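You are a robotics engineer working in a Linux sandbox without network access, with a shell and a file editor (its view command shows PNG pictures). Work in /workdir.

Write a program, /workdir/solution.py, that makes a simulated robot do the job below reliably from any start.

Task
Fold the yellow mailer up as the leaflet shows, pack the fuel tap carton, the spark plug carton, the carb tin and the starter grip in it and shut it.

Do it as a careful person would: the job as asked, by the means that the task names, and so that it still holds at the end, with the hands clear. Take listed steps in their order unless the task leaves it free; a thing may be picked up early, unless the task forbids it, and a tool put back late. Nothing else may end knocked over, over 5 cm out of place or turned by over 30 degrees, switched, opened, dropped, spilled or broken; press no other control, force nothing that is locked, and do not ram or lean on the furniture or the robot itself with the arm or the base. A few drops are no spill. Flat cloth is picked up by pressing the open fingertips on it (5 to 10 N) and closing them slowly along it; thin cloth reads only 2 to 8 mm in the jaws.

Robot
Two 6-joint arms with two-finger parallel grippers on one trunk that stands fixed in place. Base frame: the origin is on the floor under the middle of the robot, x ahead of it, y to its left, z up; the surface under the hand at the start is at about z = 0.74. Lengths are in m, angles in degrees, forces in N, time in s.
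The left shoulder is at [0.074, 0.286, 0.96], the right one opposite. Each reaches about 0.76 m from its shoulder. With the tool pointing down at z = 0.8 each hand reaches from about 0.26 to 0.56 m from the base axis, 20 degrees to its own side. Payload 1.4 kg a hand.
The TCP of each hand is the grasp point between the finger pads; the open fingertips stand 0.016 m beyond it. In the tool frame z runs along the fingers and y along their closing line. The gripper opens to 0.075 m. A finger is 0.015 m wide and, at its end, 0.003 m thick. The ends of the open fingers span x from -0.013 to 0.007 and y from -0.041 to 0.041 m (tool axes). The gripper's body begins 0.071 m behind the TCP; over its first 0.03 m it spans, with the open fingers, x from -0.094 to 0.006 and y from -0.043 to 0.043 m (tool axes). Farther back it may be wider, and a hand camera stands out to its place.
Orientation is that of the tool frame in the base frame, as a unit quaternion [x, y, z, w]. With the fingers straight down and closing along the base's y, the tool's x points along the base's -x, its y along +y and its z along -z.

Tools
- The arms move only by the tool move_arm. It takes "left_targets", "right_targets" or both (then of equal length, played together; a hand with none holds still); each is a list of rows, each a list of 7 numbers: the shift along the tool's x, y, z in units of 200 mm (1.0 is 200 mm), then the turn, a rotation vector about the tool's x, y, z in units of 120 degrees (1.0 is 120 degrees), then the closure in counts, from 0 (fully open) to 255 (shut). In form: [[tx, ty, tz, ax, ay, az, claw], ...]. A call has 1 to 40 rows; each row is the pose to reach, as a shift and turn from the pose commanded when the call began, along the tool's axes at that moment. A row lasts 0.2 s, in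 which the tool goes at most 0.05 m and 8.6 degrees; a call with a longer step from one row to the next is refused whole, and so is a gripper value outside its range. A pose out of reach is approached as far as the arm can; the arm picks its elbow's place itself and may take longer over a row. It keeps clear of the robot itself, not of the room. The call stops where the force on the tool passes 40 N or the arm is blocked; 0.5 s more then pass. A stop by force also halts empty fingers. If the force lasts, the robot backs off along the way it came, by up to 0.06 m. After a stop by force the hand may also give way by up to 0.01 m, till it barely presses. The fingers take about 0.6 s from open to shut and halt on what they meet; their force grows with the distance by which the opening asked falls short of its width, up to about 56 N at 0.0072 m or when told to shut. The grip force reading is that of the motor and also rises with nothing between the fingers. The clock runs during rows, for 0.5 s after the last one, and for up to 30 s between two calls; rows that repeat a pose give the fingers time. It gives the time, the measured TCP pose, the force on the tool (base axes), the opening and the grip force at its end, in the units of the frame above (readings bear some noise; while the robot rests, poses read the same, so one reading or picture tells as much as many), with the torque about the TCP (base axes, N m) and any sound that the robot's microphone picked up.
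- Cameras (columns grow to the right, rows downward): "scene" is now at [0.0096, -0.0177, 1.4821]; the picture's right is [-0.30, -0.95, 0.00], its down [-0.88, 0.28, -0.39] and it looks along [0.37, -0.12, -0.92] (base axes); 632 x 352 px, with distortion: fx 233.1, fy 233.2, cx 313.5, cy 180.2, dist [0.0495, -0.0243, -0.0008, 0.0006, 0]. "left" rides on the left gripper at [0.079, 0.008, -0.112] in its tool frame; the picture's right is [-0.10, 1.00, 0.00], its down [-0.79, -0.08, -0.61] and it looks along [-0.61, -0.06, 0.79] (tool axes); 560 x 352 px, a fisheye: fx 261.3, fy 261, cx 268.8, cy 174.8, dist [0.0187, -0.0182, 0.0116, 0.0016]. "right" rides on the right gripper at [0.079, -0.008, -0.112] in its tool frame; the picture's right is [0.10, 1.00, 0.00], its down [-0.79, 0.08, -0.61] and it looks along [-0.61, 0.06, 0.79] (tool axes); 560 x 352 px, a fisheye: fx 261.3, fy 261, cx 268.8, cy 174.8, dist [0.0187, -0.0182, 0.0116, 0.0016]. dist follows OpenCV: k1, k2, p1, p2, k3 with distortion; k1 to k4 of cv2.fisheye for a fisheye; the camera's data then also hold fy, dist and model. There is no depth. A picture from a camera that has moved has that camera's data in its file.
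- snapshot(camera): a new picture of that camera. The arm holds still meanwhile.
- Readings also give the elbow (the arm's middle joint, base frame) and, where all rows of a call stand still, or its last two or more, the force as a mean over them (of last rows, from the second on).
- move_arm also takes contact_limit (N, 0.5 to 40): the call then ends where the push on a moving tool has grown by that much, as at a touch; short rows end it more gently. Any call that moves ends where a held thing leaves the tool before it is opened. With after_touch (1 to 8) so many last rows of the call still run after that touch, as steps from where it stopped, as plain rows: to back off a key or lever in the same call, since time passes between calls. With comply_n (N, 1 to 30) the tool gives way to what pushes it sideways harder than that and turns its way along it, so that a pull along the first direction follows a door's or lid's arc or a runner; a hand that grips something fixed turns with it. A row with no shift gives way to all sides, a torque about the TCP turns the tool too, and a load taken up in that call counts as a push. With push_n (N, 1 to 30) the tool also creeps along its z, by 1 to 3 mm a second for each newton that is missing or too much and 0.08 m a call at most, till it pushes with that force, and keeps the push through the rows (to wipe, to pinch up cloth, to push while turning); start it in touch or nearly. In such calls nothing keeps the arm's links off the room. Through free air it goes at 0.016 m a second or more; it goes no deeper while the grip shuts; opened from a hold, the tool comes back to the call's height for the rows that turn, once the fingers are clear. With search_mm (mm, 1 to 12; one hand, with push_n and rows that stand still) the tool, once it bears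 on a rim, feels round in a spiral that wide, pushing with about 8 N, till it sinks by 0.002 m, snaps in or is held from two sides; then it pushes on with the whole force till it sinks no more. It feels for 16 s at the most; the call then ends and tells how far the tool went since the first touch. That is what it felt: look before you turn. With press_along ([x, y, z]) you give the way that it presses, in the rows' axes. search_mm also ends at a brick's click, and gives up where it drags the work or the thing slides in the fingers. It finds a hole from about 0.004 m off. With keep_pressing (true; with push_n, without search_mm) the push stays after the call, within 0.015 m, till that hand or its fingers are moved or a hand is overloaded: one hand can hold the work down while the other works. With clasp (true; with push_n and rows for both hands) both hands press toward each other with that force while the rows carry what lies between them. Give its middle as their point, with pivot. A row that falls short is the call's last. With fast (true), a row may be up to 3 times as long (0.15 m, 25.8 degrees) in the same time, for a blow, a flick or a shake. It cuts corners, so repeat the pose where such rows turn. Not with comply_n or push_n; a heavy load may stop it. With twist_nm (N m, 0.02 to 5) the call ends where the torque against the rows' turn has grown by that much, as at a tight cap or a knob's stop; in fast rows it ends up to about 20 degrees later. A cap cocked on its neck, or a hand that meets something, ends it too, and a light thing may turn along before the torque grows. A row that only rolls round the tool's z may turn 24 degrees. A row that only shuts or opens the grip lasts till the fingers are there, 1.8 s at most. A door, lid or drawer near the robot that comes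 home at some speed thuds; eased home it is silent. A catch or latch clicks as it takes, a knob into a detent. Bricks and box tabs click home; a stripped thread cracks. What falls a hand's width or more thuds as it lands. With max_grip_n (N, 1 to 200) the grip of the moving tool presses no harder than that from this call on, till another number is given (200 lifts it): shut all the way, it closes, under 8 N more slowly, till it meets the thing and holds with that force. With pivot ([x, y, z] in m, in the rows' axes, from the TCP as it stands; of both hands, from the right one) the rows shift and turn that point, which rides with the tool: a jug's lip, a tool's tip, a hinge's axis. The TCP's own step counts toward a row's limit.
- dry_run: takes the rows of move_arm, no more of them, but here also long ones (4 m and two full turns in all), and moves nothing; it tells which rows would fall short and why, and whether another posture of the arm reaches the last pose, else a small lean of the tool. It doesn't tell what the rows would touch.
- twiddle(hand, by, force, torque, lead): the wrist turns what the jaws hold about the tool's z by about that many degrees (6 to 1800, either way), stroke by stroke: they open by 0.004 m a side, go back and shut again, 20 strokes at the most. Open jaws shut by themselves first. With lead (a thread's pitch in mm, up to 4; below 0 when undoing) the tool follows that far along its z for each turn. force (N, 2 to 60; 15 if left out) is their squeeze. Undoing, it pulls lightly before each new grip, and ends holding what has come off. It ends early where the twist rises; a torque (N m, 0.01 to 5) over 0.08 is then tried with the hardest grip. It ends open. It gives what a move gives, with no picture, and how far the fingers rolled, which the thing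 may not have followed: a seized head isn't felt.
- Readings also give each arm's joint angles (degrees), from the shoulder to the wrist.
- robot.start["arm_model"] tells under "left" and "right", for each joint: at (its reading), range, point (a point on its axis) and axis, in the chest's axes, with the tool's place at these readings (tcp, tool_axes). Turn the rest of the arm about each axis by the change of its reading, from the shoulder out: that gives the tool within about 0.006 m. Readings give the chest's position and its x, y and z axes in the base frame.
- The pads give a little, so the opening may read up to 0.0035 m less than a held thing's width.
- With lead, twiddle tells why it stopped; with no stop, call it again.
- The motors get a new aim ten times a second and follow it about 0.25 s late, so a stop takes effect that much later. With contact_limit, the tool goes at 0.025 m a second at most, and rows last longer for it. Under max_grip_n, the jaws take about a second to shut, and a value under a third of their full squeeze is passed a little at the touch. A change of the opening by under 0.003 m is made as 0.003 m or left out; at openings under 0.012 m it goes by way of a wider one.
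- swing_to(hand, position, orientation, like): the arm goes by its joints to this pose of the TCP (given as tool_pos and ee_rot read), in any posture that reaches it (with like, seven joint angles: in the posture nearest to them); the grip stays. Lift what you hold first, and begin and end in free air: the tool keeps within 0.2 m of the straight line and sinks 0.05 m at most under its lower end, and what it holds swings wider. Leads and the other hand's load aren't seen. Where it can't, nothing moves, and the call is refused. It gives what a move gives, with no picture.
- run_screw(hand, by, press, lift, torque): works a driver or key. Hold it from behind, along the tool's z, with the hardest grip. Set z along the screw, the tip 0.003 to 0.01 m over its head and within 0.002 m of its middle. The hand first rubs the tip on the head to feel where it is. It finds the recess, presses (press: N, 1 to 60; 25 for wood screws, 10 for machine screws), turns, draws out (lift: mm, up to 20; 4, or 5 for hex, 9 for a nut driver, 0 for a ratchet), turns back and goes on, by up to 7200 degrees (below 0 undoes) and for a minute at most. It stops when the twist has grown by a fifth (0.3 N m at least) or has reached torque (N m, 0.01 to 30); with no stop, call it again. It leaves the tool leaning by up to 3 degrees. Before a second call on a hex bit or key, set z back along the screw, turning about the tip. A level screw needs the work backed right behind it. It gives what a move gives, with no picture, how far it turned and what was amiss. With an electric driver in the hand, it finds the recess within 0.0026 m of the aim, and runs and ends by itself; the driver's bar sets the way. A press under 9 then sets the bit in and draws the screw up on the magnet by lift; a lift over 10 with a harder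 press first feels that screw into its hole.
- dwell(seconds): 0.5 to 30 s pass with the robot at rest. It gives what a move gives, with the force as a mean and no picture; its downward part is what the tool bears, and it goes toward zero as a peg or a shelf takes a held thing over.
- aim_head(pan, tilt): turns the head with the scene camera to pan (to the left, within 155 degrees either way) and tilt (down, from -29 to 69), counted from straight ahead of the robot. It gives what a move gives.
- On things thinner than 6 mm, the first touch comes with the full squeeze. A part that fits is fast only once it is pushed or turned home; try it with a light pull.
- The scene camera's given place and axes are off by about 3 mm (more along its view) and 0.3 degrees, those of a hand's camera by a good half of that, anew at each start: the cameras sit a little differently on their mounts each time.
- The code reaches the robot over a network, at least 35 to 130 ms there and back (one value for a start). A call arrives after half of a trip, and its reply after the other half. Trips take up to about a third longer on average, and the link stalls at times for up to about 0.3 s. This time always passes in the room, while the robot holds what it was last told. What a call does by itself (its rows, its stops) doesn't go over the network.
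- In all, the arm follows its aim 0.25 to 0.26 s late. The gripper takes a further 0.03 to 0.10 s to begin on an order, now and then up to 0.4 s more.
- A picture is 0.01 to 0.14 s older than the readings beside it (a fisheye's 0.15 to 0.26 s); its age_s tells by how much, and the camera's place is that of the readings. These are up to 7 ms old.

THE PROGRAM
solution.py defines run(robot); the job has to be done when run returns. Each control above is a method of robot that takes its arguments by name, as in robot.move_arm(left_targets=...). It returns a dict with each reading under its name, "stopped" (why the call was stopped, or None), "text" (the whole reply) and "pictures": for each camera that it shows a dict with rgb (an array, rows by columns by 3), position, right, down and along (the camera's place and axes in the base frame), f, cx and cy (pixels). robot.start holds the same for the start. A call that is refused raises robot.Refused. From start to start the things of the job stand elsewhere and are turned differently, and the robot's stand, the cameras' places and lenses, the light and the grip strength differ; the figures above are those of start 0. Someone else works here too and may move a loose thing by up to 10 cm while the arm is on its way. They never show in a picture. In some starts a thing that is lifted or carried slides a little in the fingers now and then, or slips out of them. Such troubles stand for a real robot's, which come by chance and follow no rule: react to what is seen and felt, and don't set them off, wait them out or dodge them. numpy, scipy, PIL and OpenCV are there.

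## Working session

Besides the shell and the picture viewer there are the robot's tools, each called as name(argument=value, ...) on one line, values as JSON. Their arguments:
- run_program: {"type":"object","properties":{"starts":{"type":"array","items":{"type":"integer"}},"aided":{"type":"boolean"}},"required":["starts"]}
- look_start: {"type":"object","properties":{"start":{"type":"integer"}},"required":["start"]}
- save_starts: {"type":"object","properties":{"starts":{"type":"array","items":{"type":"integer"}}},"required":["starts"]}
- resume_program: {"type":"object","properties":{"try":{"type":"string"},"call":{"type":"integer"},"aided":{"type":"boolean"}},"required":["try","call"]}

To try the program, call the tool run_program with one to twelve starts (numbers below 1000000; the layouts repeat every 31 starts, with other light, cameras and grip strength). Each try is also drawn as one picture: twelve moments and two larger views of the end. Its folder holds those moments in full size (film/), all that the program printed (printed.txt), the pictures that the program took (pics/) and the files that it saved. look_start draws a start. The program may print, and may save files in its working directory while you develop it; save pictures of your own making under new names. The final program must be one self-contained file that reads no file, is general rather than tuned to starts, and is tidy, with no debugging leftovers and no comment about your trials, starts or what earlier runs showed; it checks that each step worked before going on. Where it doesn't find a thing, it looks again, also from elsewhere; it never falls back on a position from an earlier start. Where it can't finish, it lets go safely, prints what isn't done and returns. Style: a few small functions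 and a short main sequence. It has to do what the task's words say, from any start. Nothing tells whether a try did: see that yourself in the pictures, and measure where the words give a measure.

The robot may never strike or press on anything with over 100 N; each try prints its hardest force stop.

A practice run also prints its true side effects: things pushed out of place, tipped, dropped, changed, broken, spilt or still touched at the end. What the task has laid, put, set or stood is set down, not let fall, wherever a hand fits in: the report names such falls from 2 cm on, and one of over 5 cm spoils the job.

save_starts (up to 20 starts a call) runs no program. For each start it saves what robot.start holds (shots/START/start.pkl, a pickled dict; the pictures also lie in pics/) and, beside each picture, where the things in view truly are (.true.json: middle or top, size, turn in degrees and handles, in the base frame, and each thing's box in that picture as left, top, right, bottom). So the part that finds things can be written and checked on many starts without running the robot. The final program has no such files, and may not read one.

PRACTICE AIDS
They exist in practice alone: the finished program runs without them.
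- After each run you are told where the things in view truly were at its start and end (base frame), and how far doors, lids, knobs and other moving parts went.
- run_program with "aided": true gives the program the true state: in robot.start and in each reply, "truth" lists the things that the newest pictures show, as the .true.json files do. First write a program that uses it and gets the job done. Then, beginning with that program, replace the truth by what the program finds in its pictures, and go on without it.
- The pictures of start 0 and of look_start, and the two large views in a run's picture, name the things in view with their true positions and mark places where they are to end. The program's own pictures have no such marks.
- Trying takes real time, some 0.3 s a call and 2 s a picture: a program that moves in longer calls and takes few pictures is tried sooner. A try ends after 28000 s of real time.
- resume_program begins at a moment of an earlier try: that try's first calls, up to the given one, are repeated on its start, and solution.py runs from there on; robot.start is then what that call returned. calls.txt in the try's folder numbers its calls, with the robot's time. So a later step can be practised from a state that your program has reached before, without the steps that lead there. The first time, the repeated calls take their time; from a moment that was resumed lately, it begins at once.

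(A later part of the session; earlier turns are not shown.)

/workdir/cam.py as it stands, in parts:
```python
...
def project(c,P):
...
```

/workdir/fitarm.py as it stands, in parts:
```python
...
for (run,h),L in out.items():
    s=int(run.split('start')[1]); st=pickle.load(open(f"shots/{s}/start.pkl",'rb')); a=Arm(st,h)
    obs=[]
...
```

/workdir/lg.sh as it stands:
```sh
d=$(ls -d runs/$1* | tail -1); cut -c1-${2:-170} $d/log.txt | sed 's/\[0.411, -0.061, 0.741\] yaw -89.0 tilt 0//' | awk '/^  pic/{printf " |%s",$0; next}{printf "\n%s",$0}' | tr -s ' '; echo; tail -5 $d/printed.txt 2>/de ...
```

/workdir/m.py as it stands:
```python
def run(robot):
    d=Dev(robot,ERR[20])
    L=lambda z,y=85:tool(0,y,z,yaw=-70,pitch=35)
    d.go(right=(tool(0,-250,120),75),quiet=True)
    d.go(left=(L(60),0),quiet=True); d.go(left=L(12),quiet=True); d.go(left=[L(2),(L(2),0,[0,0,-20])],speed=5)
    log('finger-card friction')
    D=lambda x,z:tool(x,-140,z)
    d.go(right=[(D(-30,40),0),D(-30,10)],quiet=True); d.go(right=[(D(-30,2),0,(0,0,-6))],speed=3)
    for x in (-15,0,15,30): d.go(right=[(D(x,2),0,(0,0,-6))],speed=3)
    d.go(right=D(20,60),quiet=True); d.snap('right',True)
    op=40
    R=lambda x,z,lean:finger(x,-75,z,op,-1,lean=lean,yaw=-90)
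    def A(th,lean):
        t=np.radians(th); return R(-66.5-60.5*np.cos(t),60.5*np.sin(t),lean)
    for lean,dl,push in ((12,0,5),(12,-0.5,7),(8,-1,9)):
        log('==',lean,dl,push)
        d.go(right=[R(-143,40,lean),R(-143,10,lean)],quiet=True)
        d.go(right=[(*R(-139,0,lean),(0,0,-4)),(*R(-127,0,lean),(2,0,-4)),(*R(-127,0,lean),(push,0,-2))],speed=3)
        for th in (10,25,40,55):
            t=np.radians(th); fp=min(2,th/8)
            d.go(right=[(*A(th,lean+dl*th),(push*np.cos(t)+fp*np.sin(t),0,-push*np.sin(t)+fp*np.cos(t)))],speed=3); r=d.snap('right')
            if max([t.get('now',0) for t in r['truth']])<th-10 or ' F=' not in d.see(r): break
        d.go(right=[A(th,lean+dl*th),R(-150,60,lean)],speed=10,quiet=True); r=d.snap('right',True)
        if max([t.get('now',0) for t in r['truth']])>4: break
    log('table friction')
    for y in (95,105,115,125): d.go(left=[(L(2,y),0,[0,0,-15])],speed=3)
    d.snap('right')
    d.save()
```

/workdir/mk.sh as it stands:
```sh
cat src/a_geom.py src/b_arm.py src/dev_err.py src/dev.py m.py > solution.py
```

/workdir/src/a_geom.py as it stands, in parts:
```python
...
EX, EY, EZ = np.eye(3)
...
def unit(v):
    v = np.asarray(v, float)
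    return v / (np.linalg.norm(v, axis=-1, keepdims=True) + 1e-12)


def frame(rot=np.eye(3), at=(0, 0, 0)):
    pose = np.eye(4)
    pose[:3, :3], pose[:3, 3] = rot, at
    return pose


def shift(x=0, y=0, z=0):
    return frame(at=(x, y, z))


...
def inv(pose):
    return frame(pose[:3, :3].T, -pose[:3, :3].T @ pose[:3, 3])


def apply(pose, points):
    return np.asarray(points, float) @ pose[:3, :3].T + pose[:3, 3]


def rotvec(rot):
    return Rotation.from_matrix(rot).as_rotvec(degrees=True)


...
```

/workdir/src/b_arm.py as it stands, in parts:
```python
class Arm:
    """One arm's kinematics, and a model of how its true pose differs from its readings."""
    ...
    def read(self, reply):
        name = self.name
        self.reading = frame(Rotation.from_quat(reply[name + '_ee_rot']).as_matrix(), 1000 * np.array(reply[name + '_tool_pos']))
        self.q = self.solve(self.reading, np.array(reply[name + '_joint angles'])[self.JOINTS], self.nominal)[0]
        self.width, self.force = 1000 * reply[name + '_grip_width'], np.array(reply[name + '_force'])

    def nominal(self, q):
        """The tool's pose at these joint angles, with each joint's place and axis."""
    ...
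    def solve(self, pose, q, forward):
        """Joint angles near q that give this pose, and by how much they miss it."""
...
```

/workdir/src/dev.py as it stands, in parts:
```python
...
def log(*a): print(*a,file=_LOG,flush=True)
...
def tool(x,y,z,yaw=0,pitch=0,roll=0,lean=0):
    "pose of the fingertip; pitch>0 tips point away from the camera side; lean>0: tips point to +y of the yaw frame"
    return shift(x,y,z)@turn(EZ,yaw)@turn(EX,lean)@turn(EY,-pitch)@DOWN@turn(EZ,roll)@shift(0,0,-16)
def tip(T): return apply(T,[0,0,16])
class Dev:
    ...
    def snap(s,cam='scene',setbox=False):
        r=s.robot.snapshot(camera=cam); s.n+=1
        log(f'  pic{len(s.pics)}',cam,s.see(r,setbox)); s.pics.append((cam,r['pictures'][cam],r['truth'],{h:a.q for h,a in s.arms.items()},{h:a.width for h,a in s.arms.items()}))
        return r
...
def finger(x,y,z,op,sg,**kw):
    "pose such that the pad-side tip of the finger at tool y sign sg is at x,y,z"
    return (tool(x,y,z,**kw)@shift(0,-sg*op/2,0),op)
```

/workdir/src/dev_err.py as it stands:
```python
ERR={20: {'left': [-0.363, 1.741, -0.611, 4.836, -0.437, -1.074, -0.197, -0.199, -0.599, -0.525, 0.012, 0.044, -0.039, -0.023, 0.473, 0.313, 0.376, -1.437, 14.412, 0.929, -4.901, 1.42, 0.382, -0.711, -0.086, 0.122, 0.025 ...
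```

```bash
cd /workdir; sh lg.sh 019
```

```text
4 go l [ 0. 85. 2.] err [-5.8 -0.6 -1.9] F [-0.7 -0.6 20.8] w 0.0
finger-card friction
6 go r [ -30. -140. 2.] err [ 0.4 -0.3 -0.1] F [ 2.7 -0.9 4.8] w 0.0
7 go r [ -15. -140. 2.] err [-13.7 -1.7 -0.1] F [-3.4 -0.1 5.4] w 0.0
8 go r [ 0. -140. 2.] err [-28.4 -2.1 0.3] F [-3.9 0.1 5.8] w 0.0
9 go r [ 15. -140. 2.] err [-34.3 -2.5 0.2] F [-4.1 0.1 5.3] w 0.0
10 go r [ 30. -140. 2.] err [-36.5 -2.6 0.1] F [-4.3 -0.5 6.3] w 0.0 | pic0 right [0.412, -0.061, 0.741] yaw -89.0 tilt 0
== 12 0 5
    ~~~~^^^^^^^^^^^^^^^^^^^^^^^^^^^^^^^^^^^^^^^^^^^^^^^^^^^^
  File "solution.py", line 176, in go
    if miss>1: s.save(); raise RuntimeError(f"IK MISS {h} {miss} {qs[h]} {tip(T)}")
                         ^^^^^^^^^^^^^^^^^^^^^^^^^^^^^^^^^^^^^^^^^^^^^^^^^^^^^^^^^^
RuntimeError: IK MISS right 11.759092177601302 [ 33.1   3.6 148.   15.5  96.4 118. ] [-123.4  -75.    44.2]
```

```bash
cd /workdir; python3 - <<'E'
s=open('m.py').read()
a=s.index("    log('finger-card"); b=s.index("    op=40")
s=s[:a]+s[b:]
s=s.replace("finger(x,-75,z,op,-1,lean=lean,yaw=-90)","finger(x,-75,z,op,1,lean=-lean,yaw=90)")
open('m.py','w').write(s)
E
sh mk.sh
```

```text
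(no output)
```

run_program(starts=[20], aided=true)

```text
start 20: the program ran to its end; ended at 65 s after 33 calls; force stops 0; side effects: kit mailer is still touched; picture: runs/020_start20/film.png
truly, at the start (base frame, m): yellow mailer middle [0.411, -0.061, 0.741], turned -89.0 degrees; fuel tap carton middle [0.423, -0.414, 0.751], turned -45.0 degrees; yellow mailer inside top [0.415, -0.061, 0.743], turned -89.0 degrees; spark plug carton middle [0.306, 0.289, 0.751], turned 96.0 degrees; carb tin middle [0.548, -0.286, 0.749], turned -132.0 degrees; starter grip middle [0.581, 0.199, 0.749], turned 118.0 degrees; yellow mailer left front ear middle [0.312, 0.072, 0.741], turned to -0.0 degrees (shut 90.0, open 0.0); yellow mailer front wall middle [0.313, -0.063, 0.741], turned to 0.0 degrees (shut 90.0, open 0.0); yellow mailer left outer wall middle [0.409, 0.079, 0.741], turned to 0.0 degrees (shut 90.0, open 0.0); yellow mailer left wall top middle [0.408, 0.114, 0.741], turned to 0.0 degrees (shut 90.0, open 0.0); yellow mailer left inner wall middle [0.408, 0.148, 0.741], turned to 0.0 degrees (shut 90.0, open 0.0); yellow mailer right front ear middle [0.316, -0.198, 0.741], turned to -0.0 degrees (shut 90.0, open 0.0); yellow mailer right outer wall middle [0.413, -0.201, 0.741], turned to 0.0 degrees (shut 90.0, open 0.0); yellow mailer right wall top middle [0.414, -0.236, 0.741], turned to 0.0 degrees (shut 90.0, open 0.0); yellow mailer left back ear middle [0.506, 0.075, 0.741], turned to 0.0 degrees (shut 90.0, open 0.0); yellow mailer right inner wall middle [0.414, -0.27, 0.741], turned to 0.0 degrees (shut 90.0, open 0.0)
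truly, at the end (base frame, m): yellow mailer middle [0.435, -0.035, 0.741], turned -74.0 degrees; fuel tap carton middle [0.423, -0.414, 0.751], turned -45.0 degrees; yellow mailer inside top [0.438, -0.034, 0.743], turned -74.0 degrees; spark plug carton middle [0.306, 0.289, 0.751], turned 96.0 degrees; carb tin middle [0.573, -0.29, 0.749], turned -150.0 degrees; starter grip middle [0.58, 0.206, 0.749], turned 117.0 degrees; yellow mailer left outer wall middle [0.397, 0.1, 0.742], turned to 0.0 degrees (shut 90.0, open 0.0); yellow mailer left wall top middle [0.387, 0.134, 0.742], turned to -0.0 degrees (shut 90.0, open 0.0); yellow mailer left front ear middle [0.305, 0.069, 0.742], turned to 0.0 degrees (shut 90.0, open 0.0); yellow mailer left back ear middle [0.491, 0.121, 0.742], turned to 0.1 degrees (shut 90.0, open 0.0); yellow mailer left inner wall middle [0.378, 0.167, 0.742], turned to -0.0 degrees (shut 90.0, open 0.0); yellow mailer right front ear middle [0.378, -0.191, 0.742], turned to -0.0 degrees (shut 90.0, open 0.0); yellow mailer front wall middle [0.341, -0.061, 0.742], turned to 0.6 degrees (shut 90.0, open 0.0); yellow mailer back wall middle [0.529, -0.008, 0.741], turned to 0.0 degrees (shut 90.0, open 0.0); yellow mailer right outer wall middle [0.473, -0.169, 0.742], turned to 0.0 degrees (shut 90.0, open 0.0); yellow mailer right wall top middle [0.482, -0.203, 0.742], turned to 0.0 degrees (shut 90.0, open 0.0)
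truly, parts that move: yellow mailer left front ear turns from 90 (shut) to 0 (open) degrees: -0 at the start, -0 to -0 on the way, 0 at the end; yellow mailer front wall turns from 90 (shut) to 0 (open) degrees: 0 at the start, 0 to 3.6 on the way, 0.6 at the end; yellow mailer left outer wall turns from 90 (shut) to 0 (open) degrees: 0 at the start, 0 to 0.1 on the way, 0 at the end; yellow mailer left wall top turns from 90 (shut) to 0 (open) degrees: 0 at the start, 0 to 0 on the way, -0 at the end; yellow mailer left inner wall turns from 90 (shut) to 0 (open) degrees: 0 at the start, 0 to 0 on the way, -0 at the end; yellow mailer right front ear turns from 90 (shut) to 0 (open) degrees: -0 at the start, -0 to -0 on the way, -0 at the end; yellow mailer right outer wall turns from 90 (shut) to 0 (open) degrees: 0 at the start, 0 to 0 on the way, 0 at the end; yellow mailer right wall top turns from 90 (shut) to 0 (open) degrees: 0 at the start, 0 to 0 on the way, 0 at the end
```

```bash
cd /workdir; sh lg.sh 020
```

```text
4 go l [ 0. 85. 2.] err [-5.8 0.7 -2.9] F [-0.9 -1. 20.7] w 0.0
== 12 0 5
6 go r [-107.4 -75. 4.2] err [-0.1 0.8 1.7] F [-3.8 0.2 3.4] w 40.1
7 go r [-106.5 -75. 14.7] err [28.8 12.7 10.9] F [-0.9 0.2 -0.4] w 39.5 | pic0 right [0.415, -0.061, 0.741] yaw -87.0 tilt 0 F=1.1
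9 go r [-101.8 -75. 29.7] err [30.9 13.8 8.4] F [ 0.9 -0.3 -1.5] w 39.5 | pic1 right [0.415, -0.061, 0.741] yaw -87.0 tilt 0 F=1.1 | pic2 right [0.415, -0.061, 0.741] yaw -87.0 tilt 0 F=1.1
== 12 -0.5 7
14 go r [-107.4 -75. 4.2] err [ 7.7 -3.4 2.4] F [-4.4 -1.7 0.2] w 40.1
15 go r [-106.2 -75. 12.9] err [46.4 15.6 13.9] F [ 0.2 0.8 -0.5] w 39.5 | pic3 right [0.426, -0.058, 0.741] yaw -82.0 tilt 0 F=0.6
17 go r [-101.3 -75. 25.4] err [52.7 15.3 10.9] F [-2. -2.2 1. ] w 39.5 | pic4 right [0.426, -0.058, 0.741] yaw -82.0 tilt 0 F=0.6 | pic5 right [0.426, -0.058, 0.741] yaw -82.0 tilt 0 F=0.6
== 8 -1 9
22 go r [-107.2 -75. 2.8] err [23.6 -4.3 6.2] F [-5.2 -2.7 -0.5] w 40.1
23 go r [-106.1 -75. 9.8] err [73.8 18.7 19.3] F [-0.9 0.4 0.2] w 39.5 | pic6 right [0.445, -0.051, 0.741] yaw -72.0 tilt 0 F=0.6
25 go r [-102.2 -75. 19.7] err [74.6 14.3 1. ] F [-1.1 -1. 0.1] w 39.5 | pic7 right [0.445, -0.051, 0.741] yaw -72.0 tilt 0 F=0.6 | pic8 right [0.445, -0.051, 0.741] yaw -72.0 tilt 0 F=0.6
table friction
29 go l [ 0. 95. 2.] err [-3. -8.4 -0.3] F [ 0. -1.9 11.2] w 0.0
30 go l [ 0. 105. 2.] err [ -3.7 -13.8 -0.1] F [ 0.8 -4.9 8.8] w 0.0
31 go l [ 0. 115. 2.] err [ -4.8 -14. -0.3] F [ 1.5 -4.3 7.9] w 0.0
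32 go l [ 0. 125. 2.] err [ -5.7 -13.9 -0.4] F [ 1.5 -6.5 10. ] w 0.0 | pic9 right [0.435, -0.035, 0.741] yaw -74.0 tilt 0 F=0.6
```

```bash
cd /workdir; cat cam.py; ls shots/0 shots/0/pics; python3 - <<'E'
import json,glob
for s in range(31):
    T={}
    for f in glob.glob(f'shots/{s}/pics/*.true.json'):
        j=json.load(open(f)); j=j if isinstance(j,list) else j.get('things',j)
        for t in j: T[t['name']]=t
    if s==0: print(list(T)); print(T['yellow mailer'])
    g=lambda n:('%4d %4d'%(1000*T[n]['centre'][0],1000*T[n]['centre'][1]) if n in T else '   ?    ?')
    print(s,g('yellow mailer'),'%4d'%(T['yellow mailer']['yaw']+90),'|',*[g(n)+' |' for n in('fuel tap carton','carb tin','spark plug carton','starter grip')])
E
```

```text
import cv2
def project(c,P):
    P=np.asarray(P,float); d=P-np.asarray(c['position'])
    x,y,z=d@np.asarray(c['right']),d@np.asarray(c['down']),d@np.asarray(c['along'])
    k=c['dist']
    if c['model']=='fisheye':
        r=np.hypot(x,y)+1e-12; t=np.arctan2(r,z); t2=t*t
        s=t*(1+t2*(k[0]+t2*(k[1]+t2*(k[2]+t2*k[3]))))/r; u,v=x*s,y*s
    else:
        z=np.maximum(z,1e-3); x,y=x/z,y/z; r2=np.minimum(x*x+y*y,3.0); s=1+r2*(k[0]+r2*(k[1]+r2*k[4]))
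        u=x*s+2*k[2]*x*y+k[3]*(r2+2*x*x); v=y*s+k[2]*(r2+2*y*y)+2*k[3]*x*y
    return np.stack([c['f']*u+c['cx'],c['fy']*v+c['cy']],-1)
def rays(c,px):
    px=np.asarray(px,float).reshape(-1,1,2); K=np.array([[c['f'],0,c['cx']],[0,c['fy'],c['cy']],[0,0,1]])
    und=cv2.fisheye.undistortPoints if c['model']=='fisheye' else cv2.undistortPoints
    n=und(px,K,np.asarray(c['dist'],float)).reshape(-1,2)
    d=n[:,:1]*np.asarray(c['right'])+n[:,1:]*np.asarray(c['down'])+np.asarray(c['along'])
    return d/np.linalg.norm(d,axis=1)[:,None]
shots/0:
pics
start.pkl

shots/0/pics:
000_left.json
000_left.png
000_left.true.json
000_right.json
000_right.png
000_right.true.json
000_scene.json
000_scene.png
000_scene.true.json
['yellow mailer', 'fuel tap carton', 'yellow mailer inside', 'spark plug carton', 'carb tin', 'starter grip', 'yellow mailer left outer wall', 'yellow mailer right wall top', 'yellow mailer right outer wall', 'yellow mailer right inner wall', 'yellow mailer left wall top', 'yellow mailer left back ear', 'yellow mailer left inner wall', 'yellow mailer right front ear', 'yellow mailer right back ear', 'yellow mailer left front ear']
{'name': 'yellow mailer', 'centre': [0.275, -0.074, 0.741], 'size': [0.216, 0.133, 0.003], 'yaw': -75.0, 'tilt': 0, 'foot_top_z': [0.74, 0.743], 'box': [79, -8, 267, 146]}
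0  275  -74   15 |  272 -419 |  365 -356 |  213  213 |  441  219 |
1  438 -121   29 |  428 -420 |  675 -349 |  565  249 |  436  194 |
2  373  -84    6 |  281 -361 |  510 -311 |  504  267 |  500  134 |
3  414   27  -17 |  448 -223 |  449 -455 |  263  239 |  363  335 |
4  318  -91   14 |  435 -378 |  197 -365 |  305  307 |  457  168 |
5  297   94  -11 |  252 -302 |  369 -168 |  359  439 |  533  257 |
6  302   88  -12 |  401 -245 |  255 -327 |  385  414 |  477  293 |
7  259  -87    1 |  256 -384 |  391 -380 |  405  243 |  223  223 |
8  305  -52   36 |  263 -380 |  464 -354 |  424  266 |  234  219 |
9  309   54  -21 |  511 -297 |  298 -351 |  562  195 |  421  362 |
10  432   56   -7 |  480 -390 |  570 -251 |  290  252 |  578  271 |
11  345   24   13 |  437 -342 |  587 -229 |  505  365 |  351  366 |
12  368  -16  -11 |  549 -293 |  489 -415 |  325  311 |  643  193 |
13  281   28   -6 |  289 -314 |  453 -195 |  277  352 |  424  349 |
14  463  -17   88 |  383 -252 |  475 -263 |  207  263 |  427  416 |
15  390   -7   17 |  405 -303 |  601 -168 |  525  305 |  295  336 |
16  382 -143   16 |  272 -470 |  392 -434 |  360  240 |  432  110 |
17  398  -45   57 |  286 -479 |  336 -315 |  240  228 |  243  322 |
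18  379  102   -7 |  335 -251 |  546 -262 |  579  363 |  655  290 |
19  472   34  -84 |  406 -299 |  280 -299 |  381  291 |  283  229 |
20  411  -61    1 |  423 -414 |  548 -286 |  306  289 |  581  199 |
21  403 -139   10 |  324 -492 |  407 -448 |  497  282 |  604  124 |
22  320  -84   -6 |  437 -338 |  548 -358 |  326  247 |  580  151 |
23  356  -13   -4 |  324 -366 |  591 -381 |  386  325 |  579  271 |
24  288  -54   12 |  296 -425 |  379 -378 |  269  253 |  528  183 |
25  376   31   12 |  230 -135 |  359 -288 |  241  339 |  462  272 |
26  282   -9  -31 |  287 -351 |  423 -327 |  340  292 |  558  160 |
27  357   75  -11 |  309 -282 |  457 -177 |  429  371 |  579  314 |
28  357   23   16 |  482 -290 |  569 -125 |  380  327 |  477  318 |
29  351 -126   22 |  493 -440 |  381 -433 |  627  141 |  443  277 |
30  287   43    2 |  488 -163 |  425 -287 |  279  381 |  520  256 |
```

```bash
cd /workdir; cat > top.py <<'E'
import pickle,sys,numpy as np,cv2
from cam import *
def top(s,res=4):
    st=pickle.load(open(f'shots/{s}/start.pkl','rb')); c=st['pictures']['scene']
    xs=np.arange(1050,0,-res); ys=np.arange(700,-700,-res); Y,X=np.meshgrid(ys,xs)
    px=project(c,np.stack([X,Y,0*X+740],-1)/1000).astype(np.float32)
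    im=cv2.remap(c['rgb'][...,::-1].copy(),px[...,0],px[...,1],cv2.INTER_LINEAR)
    for x in (200,400,600,800):
        for y in (-400,-200,0,200,400): cv2.circle(im,((700-y)//res,(1050-x)//res),1,(255,0,0),-1)
    cv2.circle(im,(700//res,650//res),4,(0,0,255),1)
    cv2.putText(im,str(s),(5,20),0,0.7,(255,255,0),2); return im
S=list(map(int,sys.argv[1:])); ims=[top(s) for s in S]
while len(ims)%4: ims.append(ims[0]*0)
cv2.imwrite('v/a.png',np.vstack([np.hstack(ims[i:i+4]) for i in range(0,len(ims),4)]))
E
python3 top.py 0 1 2 3 4 5 6 7 8 9 10 11 12 13 14 15
```

```text
Traceback (most recent call last):
  File "/workdir/top.py", line 12, in <module>
    S=list(map(int,sys.argv[1:])); ims=[top(s) for s in S]
                                        ~~~^^^
  File "/workdir/top.py", line 6, in top
    px=project(c,np.stack([X,Y,0*X+740],-1)/1000).astype(np.float32)
       ~~~~~~~^^^^^^^^^^^^^^^^^^^^^^^^^^^^^^^^^^^
  File "/workdir/cam.py", line 3, in project
    P=np.asarray(P,float); d=P-np.asarray(c['position'])
      ^^
NameError: name 'np' is not defined
```

View /workdir/v/a.png

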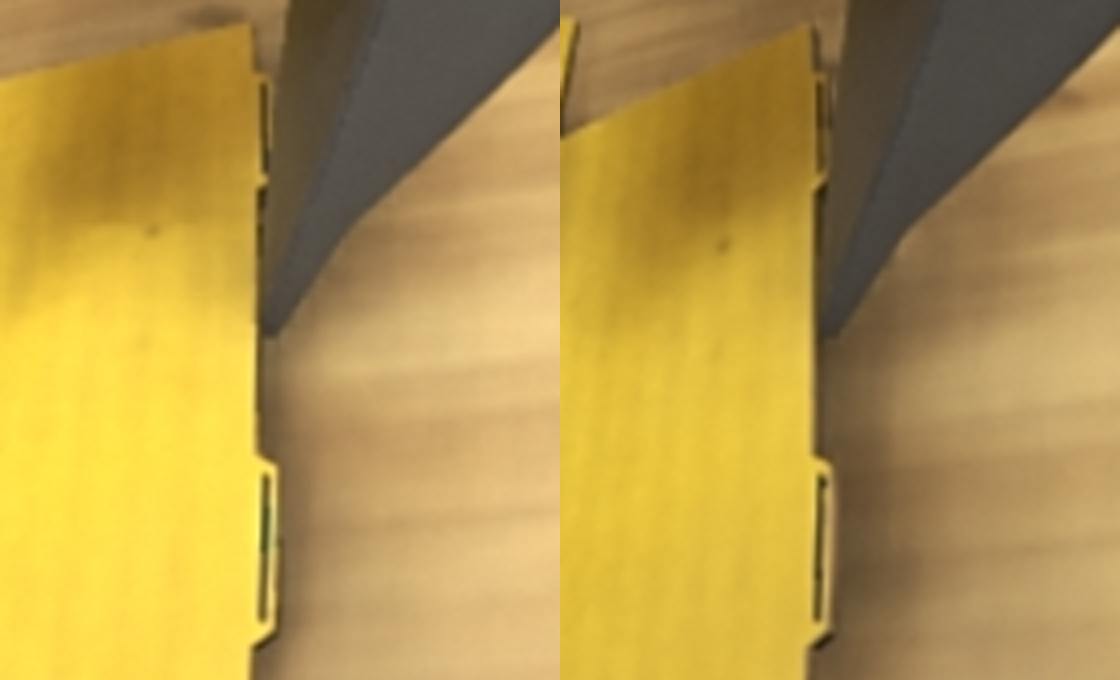

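```bash
cd /workdir; sed -i '1s/.*/import cv2, numpy as np/' cam.py; python3 top.py 0 1 2 3 4 5 6 7 8 9 10 11 12 13 14 15 && echo ok
```

```text
ok
```

View /workdir/v/a.png

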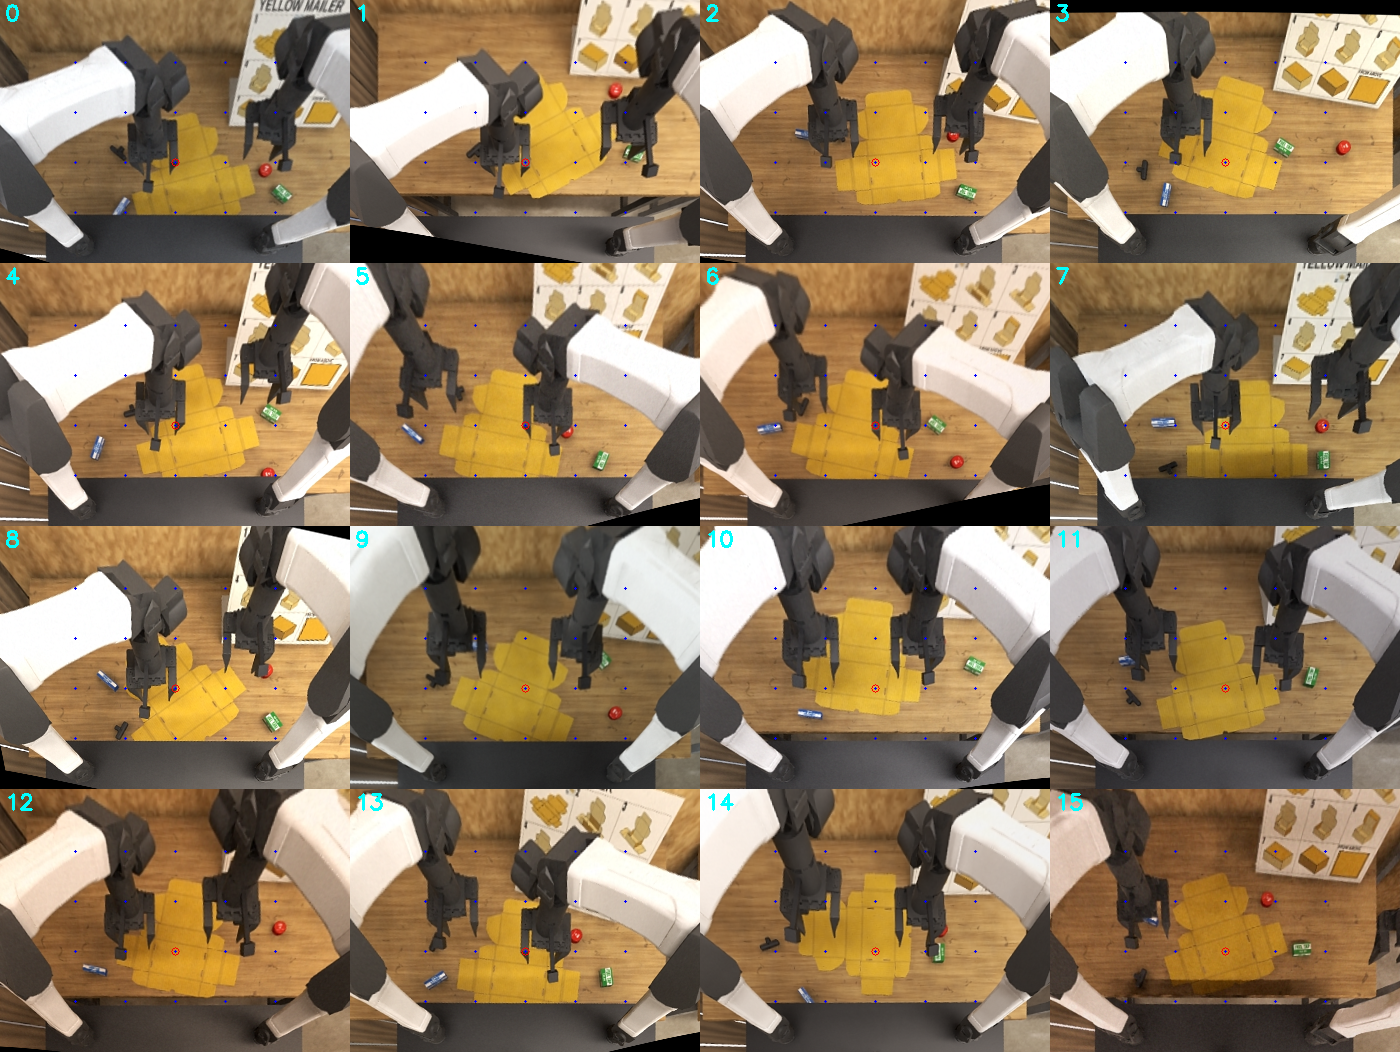

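```bash
cd /workdir
cat > m.py <<'E'
def run(robot):
    d=Dev(robot,ERR[20]); rng=np.random.default_rng(1); out=[]
    def row(a,T,op):
        D=inv(a.command)@T; return [*map(float,D[:3,3]/200),*map(float,rotvec(D[:3,:3])/120),255*(1-op/75)]
    def ok(a,T):
        q,m=a.solve(T,a.q,a.nominal); return q if m<0.5 and (np.abs(q[:,None]-a.range).min()>4) else None
    L,R=d.arms['left'],d.arms['right']
    rp=lambda s:dict(yaw=rng.uniform(-100,100),pitch=rng.uniform(-20,45),lean=rng.uniform(-45,45))
    while len(out)<350:
        p=np.array([rng.uniform(330,470),rng.uniform(-20,100),rng.uniform(745,880)]); A=tool(*p,**rp(1))
        an=np.radians(rng.uniform(-70,70)); u=np.array([np.sin(an),np.cos(an),0]); e=p+[0,0,rng.uniform(-50,70)]-20*u; k=rp(-1)
        B0,B=tool(*(e-300*u),**k),tool(*e,**k)
        if ok(L,A) is None or ok(R,B0) is None or ok(R,B) is None or tip(B0)[0]<270: continue
        ol,o=rng.choice([0,75],2)
        t=robot.dry_run(left_targets=[row(L,A,ol)]*2,right_targets=[row(R,B0,o),row(R,B,o)])['text']
        out.append(('pair',A,B0,B,ol,o,t))
    while len(out)<520:
        p=np.array([380,rng.uniform(-250,60),rng.uniform(742,860)]); k=dict(yaw=rng.uniform(-110,110),pitch=rng.uniform(-25,45),lean=rng.uniform(-50,50))
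        B0,B=tool(*p,**k),tool(*(p-[rng.uniform(180,240),0,0]),**k)
        if ok(R,B0) is None or ok(R,B) is None: continue
        A=tool(300,400,950); o=rng.choice([0,75])
        t=robot.dry_run(left_targets=[row(L,A,0)]*2,right_targets=[row(R,B0,o),row(R,B,o)])['text']
        out.append(('body',A,B0,B,0,o,t))
    pickle.dump(out,open('guard.pkl','wb'))
E
sh mk.sh
```

```text
(no output)
```

run_program(starts=[20], aided=true)

```text
start 20: the program ran to its end; ended at 75 s after 520 calls; force stops 0; side effects: none; picture: runs/021_start20/film.png
truly, at the start (base frame, m): yellow mailer middle [0.411, -0.061, 0.741], turned -89.0 degrees; fuel tap carton middle [0.423, -0.414, 0.751], turned -45.0 degrees; yellow mailer inside top [0.415, -0.061, 0.743], turned -89.0 degrees; spark plug carton middle [0.306, 0.289, 0.751], turned 96.0 degrees; carb tin middle [0.548, -0.286, 0.749], turned -132.0 degrees; starter grip middle [0.581, 0.199, 0.749], turned 118.0 degrees; yellow mailer left front ear middle [0.312, 0.072, 0.741], turned to -0.0 degrees (shut 90.0, open 0.0); yellow mailer front wall middle [0.313, -0.063, 0.741], turned to 0.0 degrees (shut 90.0, open 0.0); yellow mailer left outer wall middle [0.409, 0.079, 0.741], turned to 0.0 degrees (shut 90.0, open 0.0); yellow mailer left wall top middle [0.408, 0.114, 0.741], turned to 0.0 degrees (shut 90.0, open 0.0); yellow mailer left inner wall middle [0.408, 0.148, 0.741], turned to 0.0 degrees (shut 90.0, open 0.0); yellow mailer right front ear middle [0.316, -0.198, 0.741], turned to -0.0 degrees (shut 90.0, open 0.0); yellow mailer right outer wall middle [0.413, -0.201, 0.741], turned to 0.0 degrees (shut 90.0, open 0.0); yellow mailer right wall top middle [0.414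, -0.236, 0.741], turned to 0.0 degrees (shut 90.0, open 0.0); yellow mailer left back ear middle [0.506, 0.075, 0.741], turned to 0.0 degrees (shut 90.0, open 0.0); yellow mailer right inner wall middle [0.414, -0.27, 0.741], turned to 0.0 degrees (shut 90.0, open 0.0)
truly, at the end (base frame, m): yellow mailer middle [0.411, -0.061, 0.741], turned -89.0 degrees; fuel tap carton middle [0.423, -0.414, 0.751], turned -45.0 degrees; yellow mailer inside top [0.415, -0.061, 0.743], turned -89.0 degrees; spark plug carton middle [0.306, 0.289, 0.751], turned 96.0 degrees; carb tin middle [0.548, -0.286, 0.749], turned -132.0 degrees; starter grip middle [0.581, 0.199, 0.749], turned 118.0 degrees; yellow mailer left front ear middle [0.312, 0.072, 0.741], turned to -0.0 degrees (shut 90.0, open 0.0); yellow mailer front wall middle [0.313, -0.063, 0.741], turned to 0.0 degrees (shut 90.0, open 0.0); yellow mailer left outer wall middle [0.409, 0.079, 0.741], turned to 0.0 degrees (shut 90.0, open 0.0); yellow mailer left wall top middle [0.408, 0.114, 0.741], turned to 0.0 degrees (shut 90.0, open 0.0); yellow mailer left inner wall middle [0.408, 0.148, 0.741], turned to 0.0 degrees (shut 90.0, open 0.0); yellow mailer right front ear middle [0.316, -0.198, 0.741], turned to -0.0 degrees (shut 90.0, open 0.0); yellow mailer right outer wall middle [0.413, -0.201, 0.741], turned to 0.0 degrees (shut 90.0, open 0.0); yellow mailer right wall top middle [0.414, -0.236, 0.741], turned to 0.0 degrees (shut 90.0, open 0.0); yellow mailer left back ear middle [0.506, 0.075, 0.741], turned to 0.0 degrees (shut 90.0, open 0.0); yellow mailer right inner wall middle [0.414, -0.27, 0.741], turned to 0.0 degrees (shut 90.0, open 0.0)
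truly, parts that move: yellow mailer left front ear turns from 90 (shut) to 0 (open) degrees: -0 at the start, -0 to -0 on the way, -0 at the end; yellow mailer front wall turns from 90 (shut) to 0 (open) degrees: 0 at the start, 0 to 0 on the way, 0 at the end; yellow mailer left outer wall turns from 90 (shut) to 0 (open) degrees: 0 at the start, 0 to 0 on the way, 0 at the end; yellow mailer left wall top turns from 90 (shut) to 0 (open) degrees: 0 at the start, 0 to 0 on the way, 0 at the end; yellow mailer left inner wall turns from 90 (shut) to 0 (open) degrees: 0 at the start, 0 to 0 on the way, 0 at the end; yellow mailer right front ear turns from 90 (shut) to 0 (open) degrees: -0 at the start, -0 to -0 on the way, -0 at the end; yellow mailer right outer wall turns from 90 (shut) to 0 (open) degrees: 0 at the start, 0 to 0 on the way, 0 at the end; yellow mailer right wall top turns from 90 (shut) to 0 (open) degrees: 0 at the start, 0 to 0 on the way, 0 at the end
```

```bash
cd /workdir; python3 - <<'E'
import pickle,re,collections
o=pickle.load(open('runs/021_start20/guard.pkl','rb'))
c=collections.Counter((x[0],re.sub(r'[-\d]+\.\d+','#',x[-1]).replace('\n',' // ')[:230]) for x in o)
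for k,v in c.most_common(14): print(v,k)
print([re.findall(r'short by ([\d.]+)',x[-1]) for x in o[:30]])
E
```

```text
148 ('body', "right hand would fall short: row 2 (row 2: the arm would meet the robot's body; short by # m and # degrees; no clear posture reaches the last pose from here)")
122 ('pair', 'every row is in reach')
105 ('pair', 'right hand would fall short: row 2 (row 2: the arm would meet the other arm; short by # m and # degrees; no clear posture reaches the last pose from here; it does with the tool turned by [#, #, #] degrees about the base axes)')
65 ('pair', 'right hand would fall short: row 2 (row 2: the arm would meet the other arm; short by # m and # degrees; no clear posture reaches the last pose from here)')
48 ('pair', 'right hand would fall short: row 2 (row 2: the arm would meet the other arm; short by # m and # degrees; another posture of the arm reaches the last pose)')
14 ('body', "right hand would fall short: row 2 (row 2: the arm would meet the robot's body; short by # m and # degrees; no clear posture reaches the last pose from here; it does with the tool turned by [#, #, #] degrees about the base axes)")
8 ('body', 'every row is in reach')
4 ('pair', "right hand would fall short: row 1, 2 (row 1: the arm would meet the robot's body; short by # m and # degrees; no clear posture reaches the last pose from here; it does with the tool turned by [#, #, #] degrees about the base axes")
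3 ('pair', "right hand would fall short: row 1, 2 (row 1: the arm would meet the robot's body; short by # m and # degrees; another posture of the arm reaches the last pose)")
2 ('pair', 'left hand would fall short: row 1 (row 1: the arm would meet the other arm; short by # m and # degrees; another posture of the arm reaches the last pose) // right hand would fall short: row 1, 2 (row 1: the arm would meet the othe')
1 ('pair', "right hand would fall short: row 1 (row 1: the arm would meet the robot's body; short by # m and # degrees; another posture of the arm reaches the last pose)")
[[], ['0.112'], ['0.059'], ['0.034'], ['0.174'], ['0.085'], ['0.077'], ['0.181'], ['0.058'], [], ['0.11'], ['0.022'], ['0.109'], [], [], ['0.116'], ['0.252'], ['0.129'], ['0.17'], ['0.045'], ['0.142'], [], ['0.177'], ['0.15'], ['0.031'], ['0.218'], [], ['0.046'], ['0.029'], ['0.097']]
```

```bash
cd /workdir; cat > guard.py <<'E'
import pickle,re,numpy as np
exec(open('src/a_geom.py').read()+open('src/b_arm.py').read())
np.set_printoptions(precision=0,suppress=True,linewidth=200)
st=pickle.load(open('shots/20/start.pkl','rb')); L,R=Arm(st,'left'),Arm(st,'right')
T,P,A=R.nominal(R.q); print(apply(inv(T),P)); print(np.round(A@T[:3,:3]*100)); print(R.range.T)
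o=pickle.load(open('runs/021_start20/guard.pkl','rb')); D=[]
def pts(a,T):
    q=a.solve(T,a.q,a.nominal)[0]; return a.nominal(q)
for k,A,B0,B,ol,op,t in o:
    if 'row 1' in t: continue
    m=re.findall(r'short by ([\d.]+)',t); u=unit(B[:3,3]-B0[:3,3]); s=1000*float(m[0]) if m else 0
    Bb=B.copy(); Bb[:3,3]-=s*u
    D.append((k,bool(m),pts(L,A),pts(R,Bb),ol,op,u,s))
pickle.dump(D,open('guardD.pkl','wb'))
print(np.sort([round(np.linalg.norm(apply(d[2][0],[0,0,16])-apply(d[3][0],[0,0,16]))) for d in D if d[0]=='pair' and d[1]]))
print(np.sort([round(apply(d[3][0],[0,0,16])[0]) for d in D if d[0]=='body' and d[1]]))
E
python3 guard.py
```

```text
[[ 241. -156.   93.]
 [ 223. -146.   53.]
 [ 176. -119. -206.]
 [ -44.    0. -240.]
 [ -79.   19. -166.]
 [ -44.   -0. -131.]]
[[   0.    1. -100.]
 [  48.   88.    1.]
 [  48.   88.    1.]
 [  48.   88.    1.]
 [  88.  -48.    0.]
 [  -0.    0.  100.]]
[[-148.  -88.    2.  -88.    2. -118.]
 [ 173.  118.  175.   88.  178.  118.]]
[ 26  31  33  34  37  37  38  38  39  44  46  47  49  49  51  52  53  54  56  57  57  58  58  59  59  60  61  61  61  65  65  66  66  67  67  67  67  68  68  69  72  73  74  74  75  75  75  77  78
  79  79  79  80  82  83  83  83  84  84  86  86  87  89  90  96  98 102 103 105 106 107 107 107 108 109 110 110 110 111 111 111 112 112 113 113 115 115 116 117 118 119 120 123 124 125 126 127 129
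 129 129 130 131 131 131 132 132 132 134 134 134 134 135 136 137 138 139 139 141 142 143 144 146 146 147 148 149 149 149 150 152 153 153 155 156 158 160 160 161 162 165 165 166 167 167 168 169 170
 170 171 171 171 174 176 178 179 181 184 184 187 188 188 188 189 190 190 190 192 193 194 195 198 200 200 202 203 205 206 208 209 210 210 210 213 213 220 220 227 227 231 233 233 234 237 237 238 241
 242 242 244 248 249 251 254 255 255 259 261 262 266 269 270 272 272 276 281 285 285 296]
[173 173 177 178 179 180 180 184 184 186 186 187 188 188 188 189 190 190 192 192 193 193 194 194 195 196 196 196 196 196 196 198 199 199 200 200 200 200 201 201 202 202 203 203 203 204 205 205 206
 206 206 207 207 207 207 208 209 209 210 210 210 211 211 212 212 213 213 213 214 214 214 215 215 215 215 216 217 217 217 218 218 219 220 221 221 222 224 226 226 226 227 227 228 228 229 230 230 234
 234 235 235 236 237 238 239 239 239 243 244 245 245 245 246 246 246 246 247 247 248 248 249 249 250 254 256 256 258 258 261 261 263 264 265 273 274 275 277 280 280 283 287 288 288 292 292 297 299
 305 307 307 310 311 315 316 317 318 319 323 326 329 329 331]
```

```bash
cd /workdir; cat > guard2.py <<'E'
import pickle,numpy as np
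from scipy.optimize import least_squares
exec(open('src/a_geom.py').read())
np.set_printoptions(precision=0,suppress=True,linewidth=200)
D=pickle.load(open('guardD.pkl','rb'))
# x,y,z,r,moves-with-finger ; mirrored in y
S0=np.array([[0,3,10,6,1],[-5,6,-12,12,1],[-18,9,-35,20,1],[-45,10,-55,20,1],[-75,20,-85,25,0],[-15,20,-85,25,0],[-44,0,-125,38,0],[-44,0,-170,38,0],[85,0,-120,30,0],[35,0,-115,15,0]],float)
x0=np.r_[S0[:,:4].ravel(),45,40,40, 130,860,900,0]
def sph(k,op,x):
    T,P,A=k; S=x[:40].reshape(-1,4); c=S[:,:3]+np.outer(S0[:,4]*op/2,EY)
    c=apply(T,np.r_[c,c*[1,-1,1]]); r=np.r_[S[:,3],S[:,3]]
    f=np.linspace(0,1,7)[1:,None]
    return np.r_[c,P[3:4],P[3]+(P[2]-P[3])*f],np.r_[r,x[40],np.linspace(x[41],x[42],6)]
def dist(d,x):
    b,rb=sph(d[3],d[5],x)
    if d[0]=='pair':
        a,ra=sph(d[2],d[4],x); return (np.linalg.norm(a[:,None]-b,axis=2)-ra[:,None]-rb).min()
    return (np.hypot(np.maximum(b[:,0]-x[43],0),b[:,2]-np.clip(b[:,2],x[44],x[45]))-rb).min()
def res(x):
    v=np.array([dist(d,x) for d in D]); h=np.array([d[1] for d in D])
    return np.r_[np.where(h,v,np.minimum(v,0))/3,(x-x0)/np.r_[[8]*43,30,60,60,1]]
h=np.array([d[1] for d in D]); k=np.array([d[0]=='pair' for d in D])
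for it in range(2):
    x=x0 if it==0 else least_squares(res,x0,loss='soft_l1',max_nfev=40).x
    v=np.array([dist(d,x) for d in D])
    print('pair',np.percentile(v[h&k],[0,5,25,50,75,95,100]),'free',np.percentile(v[~h&k],[0,5,25]),'body',np.percentile(v[h&~k],[0,5,25,50,75,95,100]))
print(x[:40].reshape(-1,4),x[40:])
E
python3 guard2.py
```

```text
pair [-44. -38. -19.   2.  26.  54.  83.] free [-55. -29. -22.] body [-30. -30.  -6.  16.  31.  51.  80.]
pair [-31. -14.  -3.   1.   7.  20.  32.] free [-10.  -4.   1.] body [-25. -12.  -1.  -1.  -1.   5.  23.]
[[ -10.    5.   21.    2.]
 [  13.   46.   -9.    1.]
 [ -25.   83.  -23.    1.]
 [ -40.   41.  -59.    4.]
 [ -98.   49. -110.   15.]
 [ -22.   50. -101.   12.]
 [ -55.  -10. -126.   16.]
 [ -59.   13. -205.   50.]
 [ 111.   27.  -99.    1.]
 [  37.  -15. -119.    9.]] [ 62.  18.  34. 166. 774. 876.   0.]
```

```bash
cd /workdir; sed -i 's|S0\[:,4\]\*op/2|S0[:,4]*37.5|' guard2.py; python3 guard2.py
```

```text
pair [-44. -38. -22.  -6.  19.  50.  76.] free [-55. -30. -24.] body [-30. -30.  -6.  16.  29.  44.  57.]
pair [-37. -18.  -3.   1.   6.  18.  44.] free [-8. -5.  1.] body [-22.  -7.  -1.  -1.  -0.   2.  38.]
[[   5.    4.    9.    5.]
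 [  -4.    5.  -11.    8.]
 [   3.   53.  -32.    1.]
 [ -65.   24.  -59.    8.]
 [-111.   20.  -87.    7.]
 [ -16.   41.  -89.   12.]
 [ -50.   48. -115.   13.]
 [ -59.    0. -196.   61.]
 [ 115.  -12. -121.    0.]
 [  52.  -49.  -74.    1.]] [ 64.  13.  33. 162. 793. 866.   0.]
```

```bash
cd /workdir; cat > guard2.py <<'E'
import pickle,numpy as np,sys
exec(open('src/a_geom.py').read())
np.set_printoptions(precision=0,suppress=True,linewidth=200)
D=pickle.load(open('guardD.pkl','rb')); fixed=int(sys.argv[1])
def frames(k,op):
    T,P,A=k; W=apply(T,[-44,0,-166]); op=75 if fixed else op
    u=unit(np.cross(A[4],A[3])); u=u*np.sign(u@(P[3]-W)); f=unit(P[2]-P[3])
    M=np.diag([1,-1,1,1.])
    return [T@shift(0,op/2,0),T@M@shift(0,op/2,0),T,T@M,frame(np.c_[A[4],A[3],u],W),frame(np.c_[np.cross(A[3],f),A[3],f],P[3])]
S=[(0,[0,2,12,5]),(0,[-4,4,-8,9]),(0,[-5,8,-35,12]),(0,[-30,8,-35,12]),(0,[-60,8,-58,14]),(0,[-10,10,-62,14]),(0,[-85,8,-75,12]),
   (2,[-80,35,-90,15]),(2,[-8,35,-90,15]),(2,[-44,35,-90,20]),(2,[-44,0,-125,35]),(2,[-44,0,-160,32]),(2,[88,10,-118,18]),(2,[75,10,-135,18]),(2,[40,0,-120,12]),
   (4,[45,0,0,35]),(4,[45,0,45,35]),(4,[0,20,70,35]),(4,[0,-20,70,35]),(4,[-35,0,10,20]),
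   (5,[0,0,0,38]),(5,[20,0,50,35]),(5,[20,0,100,35]),(5,[20,0,150,35]),(5,[20,0,200,35])]
x0=np.array([s[1] for s in S],float); idx=[];fr=[]
for i,(f,_) in enumerate(S):
    for g in ([f,f+1] if f<4 else [f]): idx.append(i); fr.append(g)
idx=np.array(idx)
FA=np.array([frames(d[2],d[4]) for d in D])[:,fr]; FB=np.array([frames(d[3],d[5]) for d in D])[:,fr]
h=np.array([d[1] for d in D]); k=np.array([d[0]=='pair' for d in D])
def ev(x,pl,tau):
    c=x[idx]; a,b=[np.einsum('nsij,sj->nsi',F[:,:,:3,:3],c[:,:3])+F[:,:,:3,3] for F in (FA,FB)]
    v=np.zeros(len(D)); ga=np.zeros_like(a); gb=ga.copy(); gr=np.zeros(a.shape[:2]); gp=np.zeros((len(D),3))
    e=a[k][:,:,None]-b[k][:,None]; n=np.linalg.norm(e,axis=3); dd=n-c[:,3][:,None]-c[:,3]; v[k]=m=dd.min((1,2))
    w=np.exp((m[:,None,None]-dd)/tau); w/=w.sum((1,2),keepdims=True); e*=(w/n)[...,None]
    ga[k]=e.sum(2); gb[k]=-e.sum(1); gr[k]=-w.sum(1)-w.sum(2)
    B=b[~k]; e=np.stack([np.maximum(B[...,0]-pl[0],1e-3),0*B[...,0],B[...,2]-np.clip(B[...,2],pl[1],pl[2])],-1); n=np.linalg.norm(e,axis=2); dd=n-c[:,3]; v[~k]=m=dd.min(1)
    w=np.exp((m[:,None]-dd)/tau); w/=w.sum(1,keepdims=True); e*=(w/n)[...,None]; gb[~k]=e; gr[~k]=-w
    gp[~k]=-np.c_[e[...,0].sum(1),np.minimum(e[...,2],0).sum(1),np.maximum(e[...,2],0).sum(1)]
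    r=np.where(h,v,np.minimum(v,0)); s=r/np.sqrt(9+r*r)
    g=np.zeros_like(x); np.add.at(g,idx,np.c_[np.einsum('n,nsi,nsij->sj',s,ga,FA[:,:,:3,:3])+np.einsum('n,nsi,nsij->sj',s,gb,FB[:,:,:3,:3]),s@gr])
    return v,g+(x-x0)/300,s@gp
x=x0.copy(); pl=np.array([150,800,870.]); m=0;mp=0
for it in range(500):
    v,g,gp=ev(x,pl,max(1,12-it/30)); m=.8*m+.2*g; mp=.8*mp+.2*gp; lr=1 if it<400 else .3
    x-=lr*m/np.sqrt(4+m*m); pl-=lr*mp/np.sqrt(4+mp*mp); x[:,3]=np.maximum(x[:,3],3)
print('pair',np.percentile(v[h&k],[0,5,25,50,75,95,100]),'free',np.percentile(v[~h&k],[0,5,25]),'body',np.percentile(v[h&~k],[0,5,25,50,75,95,100]))
print([(s[0],*map(int,np.round(r))) for s,r in zip(S,x)],pl)
E
python3 guard2.py 0 & python3 guard2.py 1; wait
```

```text
pair [-13.  -4.  -1.   0.   2.   6.  28.] free [-19.  -1.   1.] body [-23.  -4.  -1.  -0.   1.   5.  48.]
[(0, 13, 7, 15, 4), (0, 4, 20, -2, 3), (0, 12, 19, -36, 7), (0, -27, 15, -23, 3), (0, -69, 33, -53, 4), (0, 6, 26, -64, 9), (0, -95, 21, -72, 8), (2, -90, 27, -97, 6), (2, -6, 49, -91, 5), (2, -52, 40, -118, 7), (2, -42, 0, -146, 22), (2, -44, 0, -175, 33), (2, 110, 5, -120, 3), (2, 91, 2, -143, 4), (2, 48, 0, -106, 10), (4, 75, -15, -3, 23), (4, 68, -15, 32, 22), (4, 2, 16, 56, 34), (4, 9, -17, 54, 36), (4, -68, 8, -7, 25), (5, -22, -3, 15, 44), (5, 20, 0, 50, 34), (5, 10, -6, 98, 37), (5, 20, -1, 150, 35), (5, 20, 0, 200, 35)] [154. 799. 861.]
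pair [-10.  -5.  -2.   0.   2.   5.  16.] free [-9. -2. -0.] body [-16.  -6.  -2.  -0.   2.  10.  43.]
[(0, 24, 9, 15, 3), (0, -5, 2, 9, 3), (0, 20, 19, -11, 3), (0, -24, 35, -27, 3), (0, -67, 38, -38, 7), (0, 15, 35, -72, 4), (0, -109, 11, -90, 9), (2, -86, 63, -75, 7), (2, 4, 58, 4, 9), (2, -22, 75, -81, 7), (2, -32, 0, -151, 22), (2, -57, 0, -196, 30), (2, 21, 66, -38, 6), (2, 111, 4, -125, 10), (2, 51, 0, -99, 9), (4, 76, -14, -1, 19), (4, 67, -12, 42, 18), (4, -3, 15, 57, 38), (4, 1, -16, 62, 32), (4, -80, 20, -2, 19), (5, -21, 1, 13, 44), (5, 15, 3, 52, 40), (5, 11, -5, 106, 32), (5, 19, 0, 150, 36), (5, 20, 0, 200, 35)] [146. 789. 865.]
```

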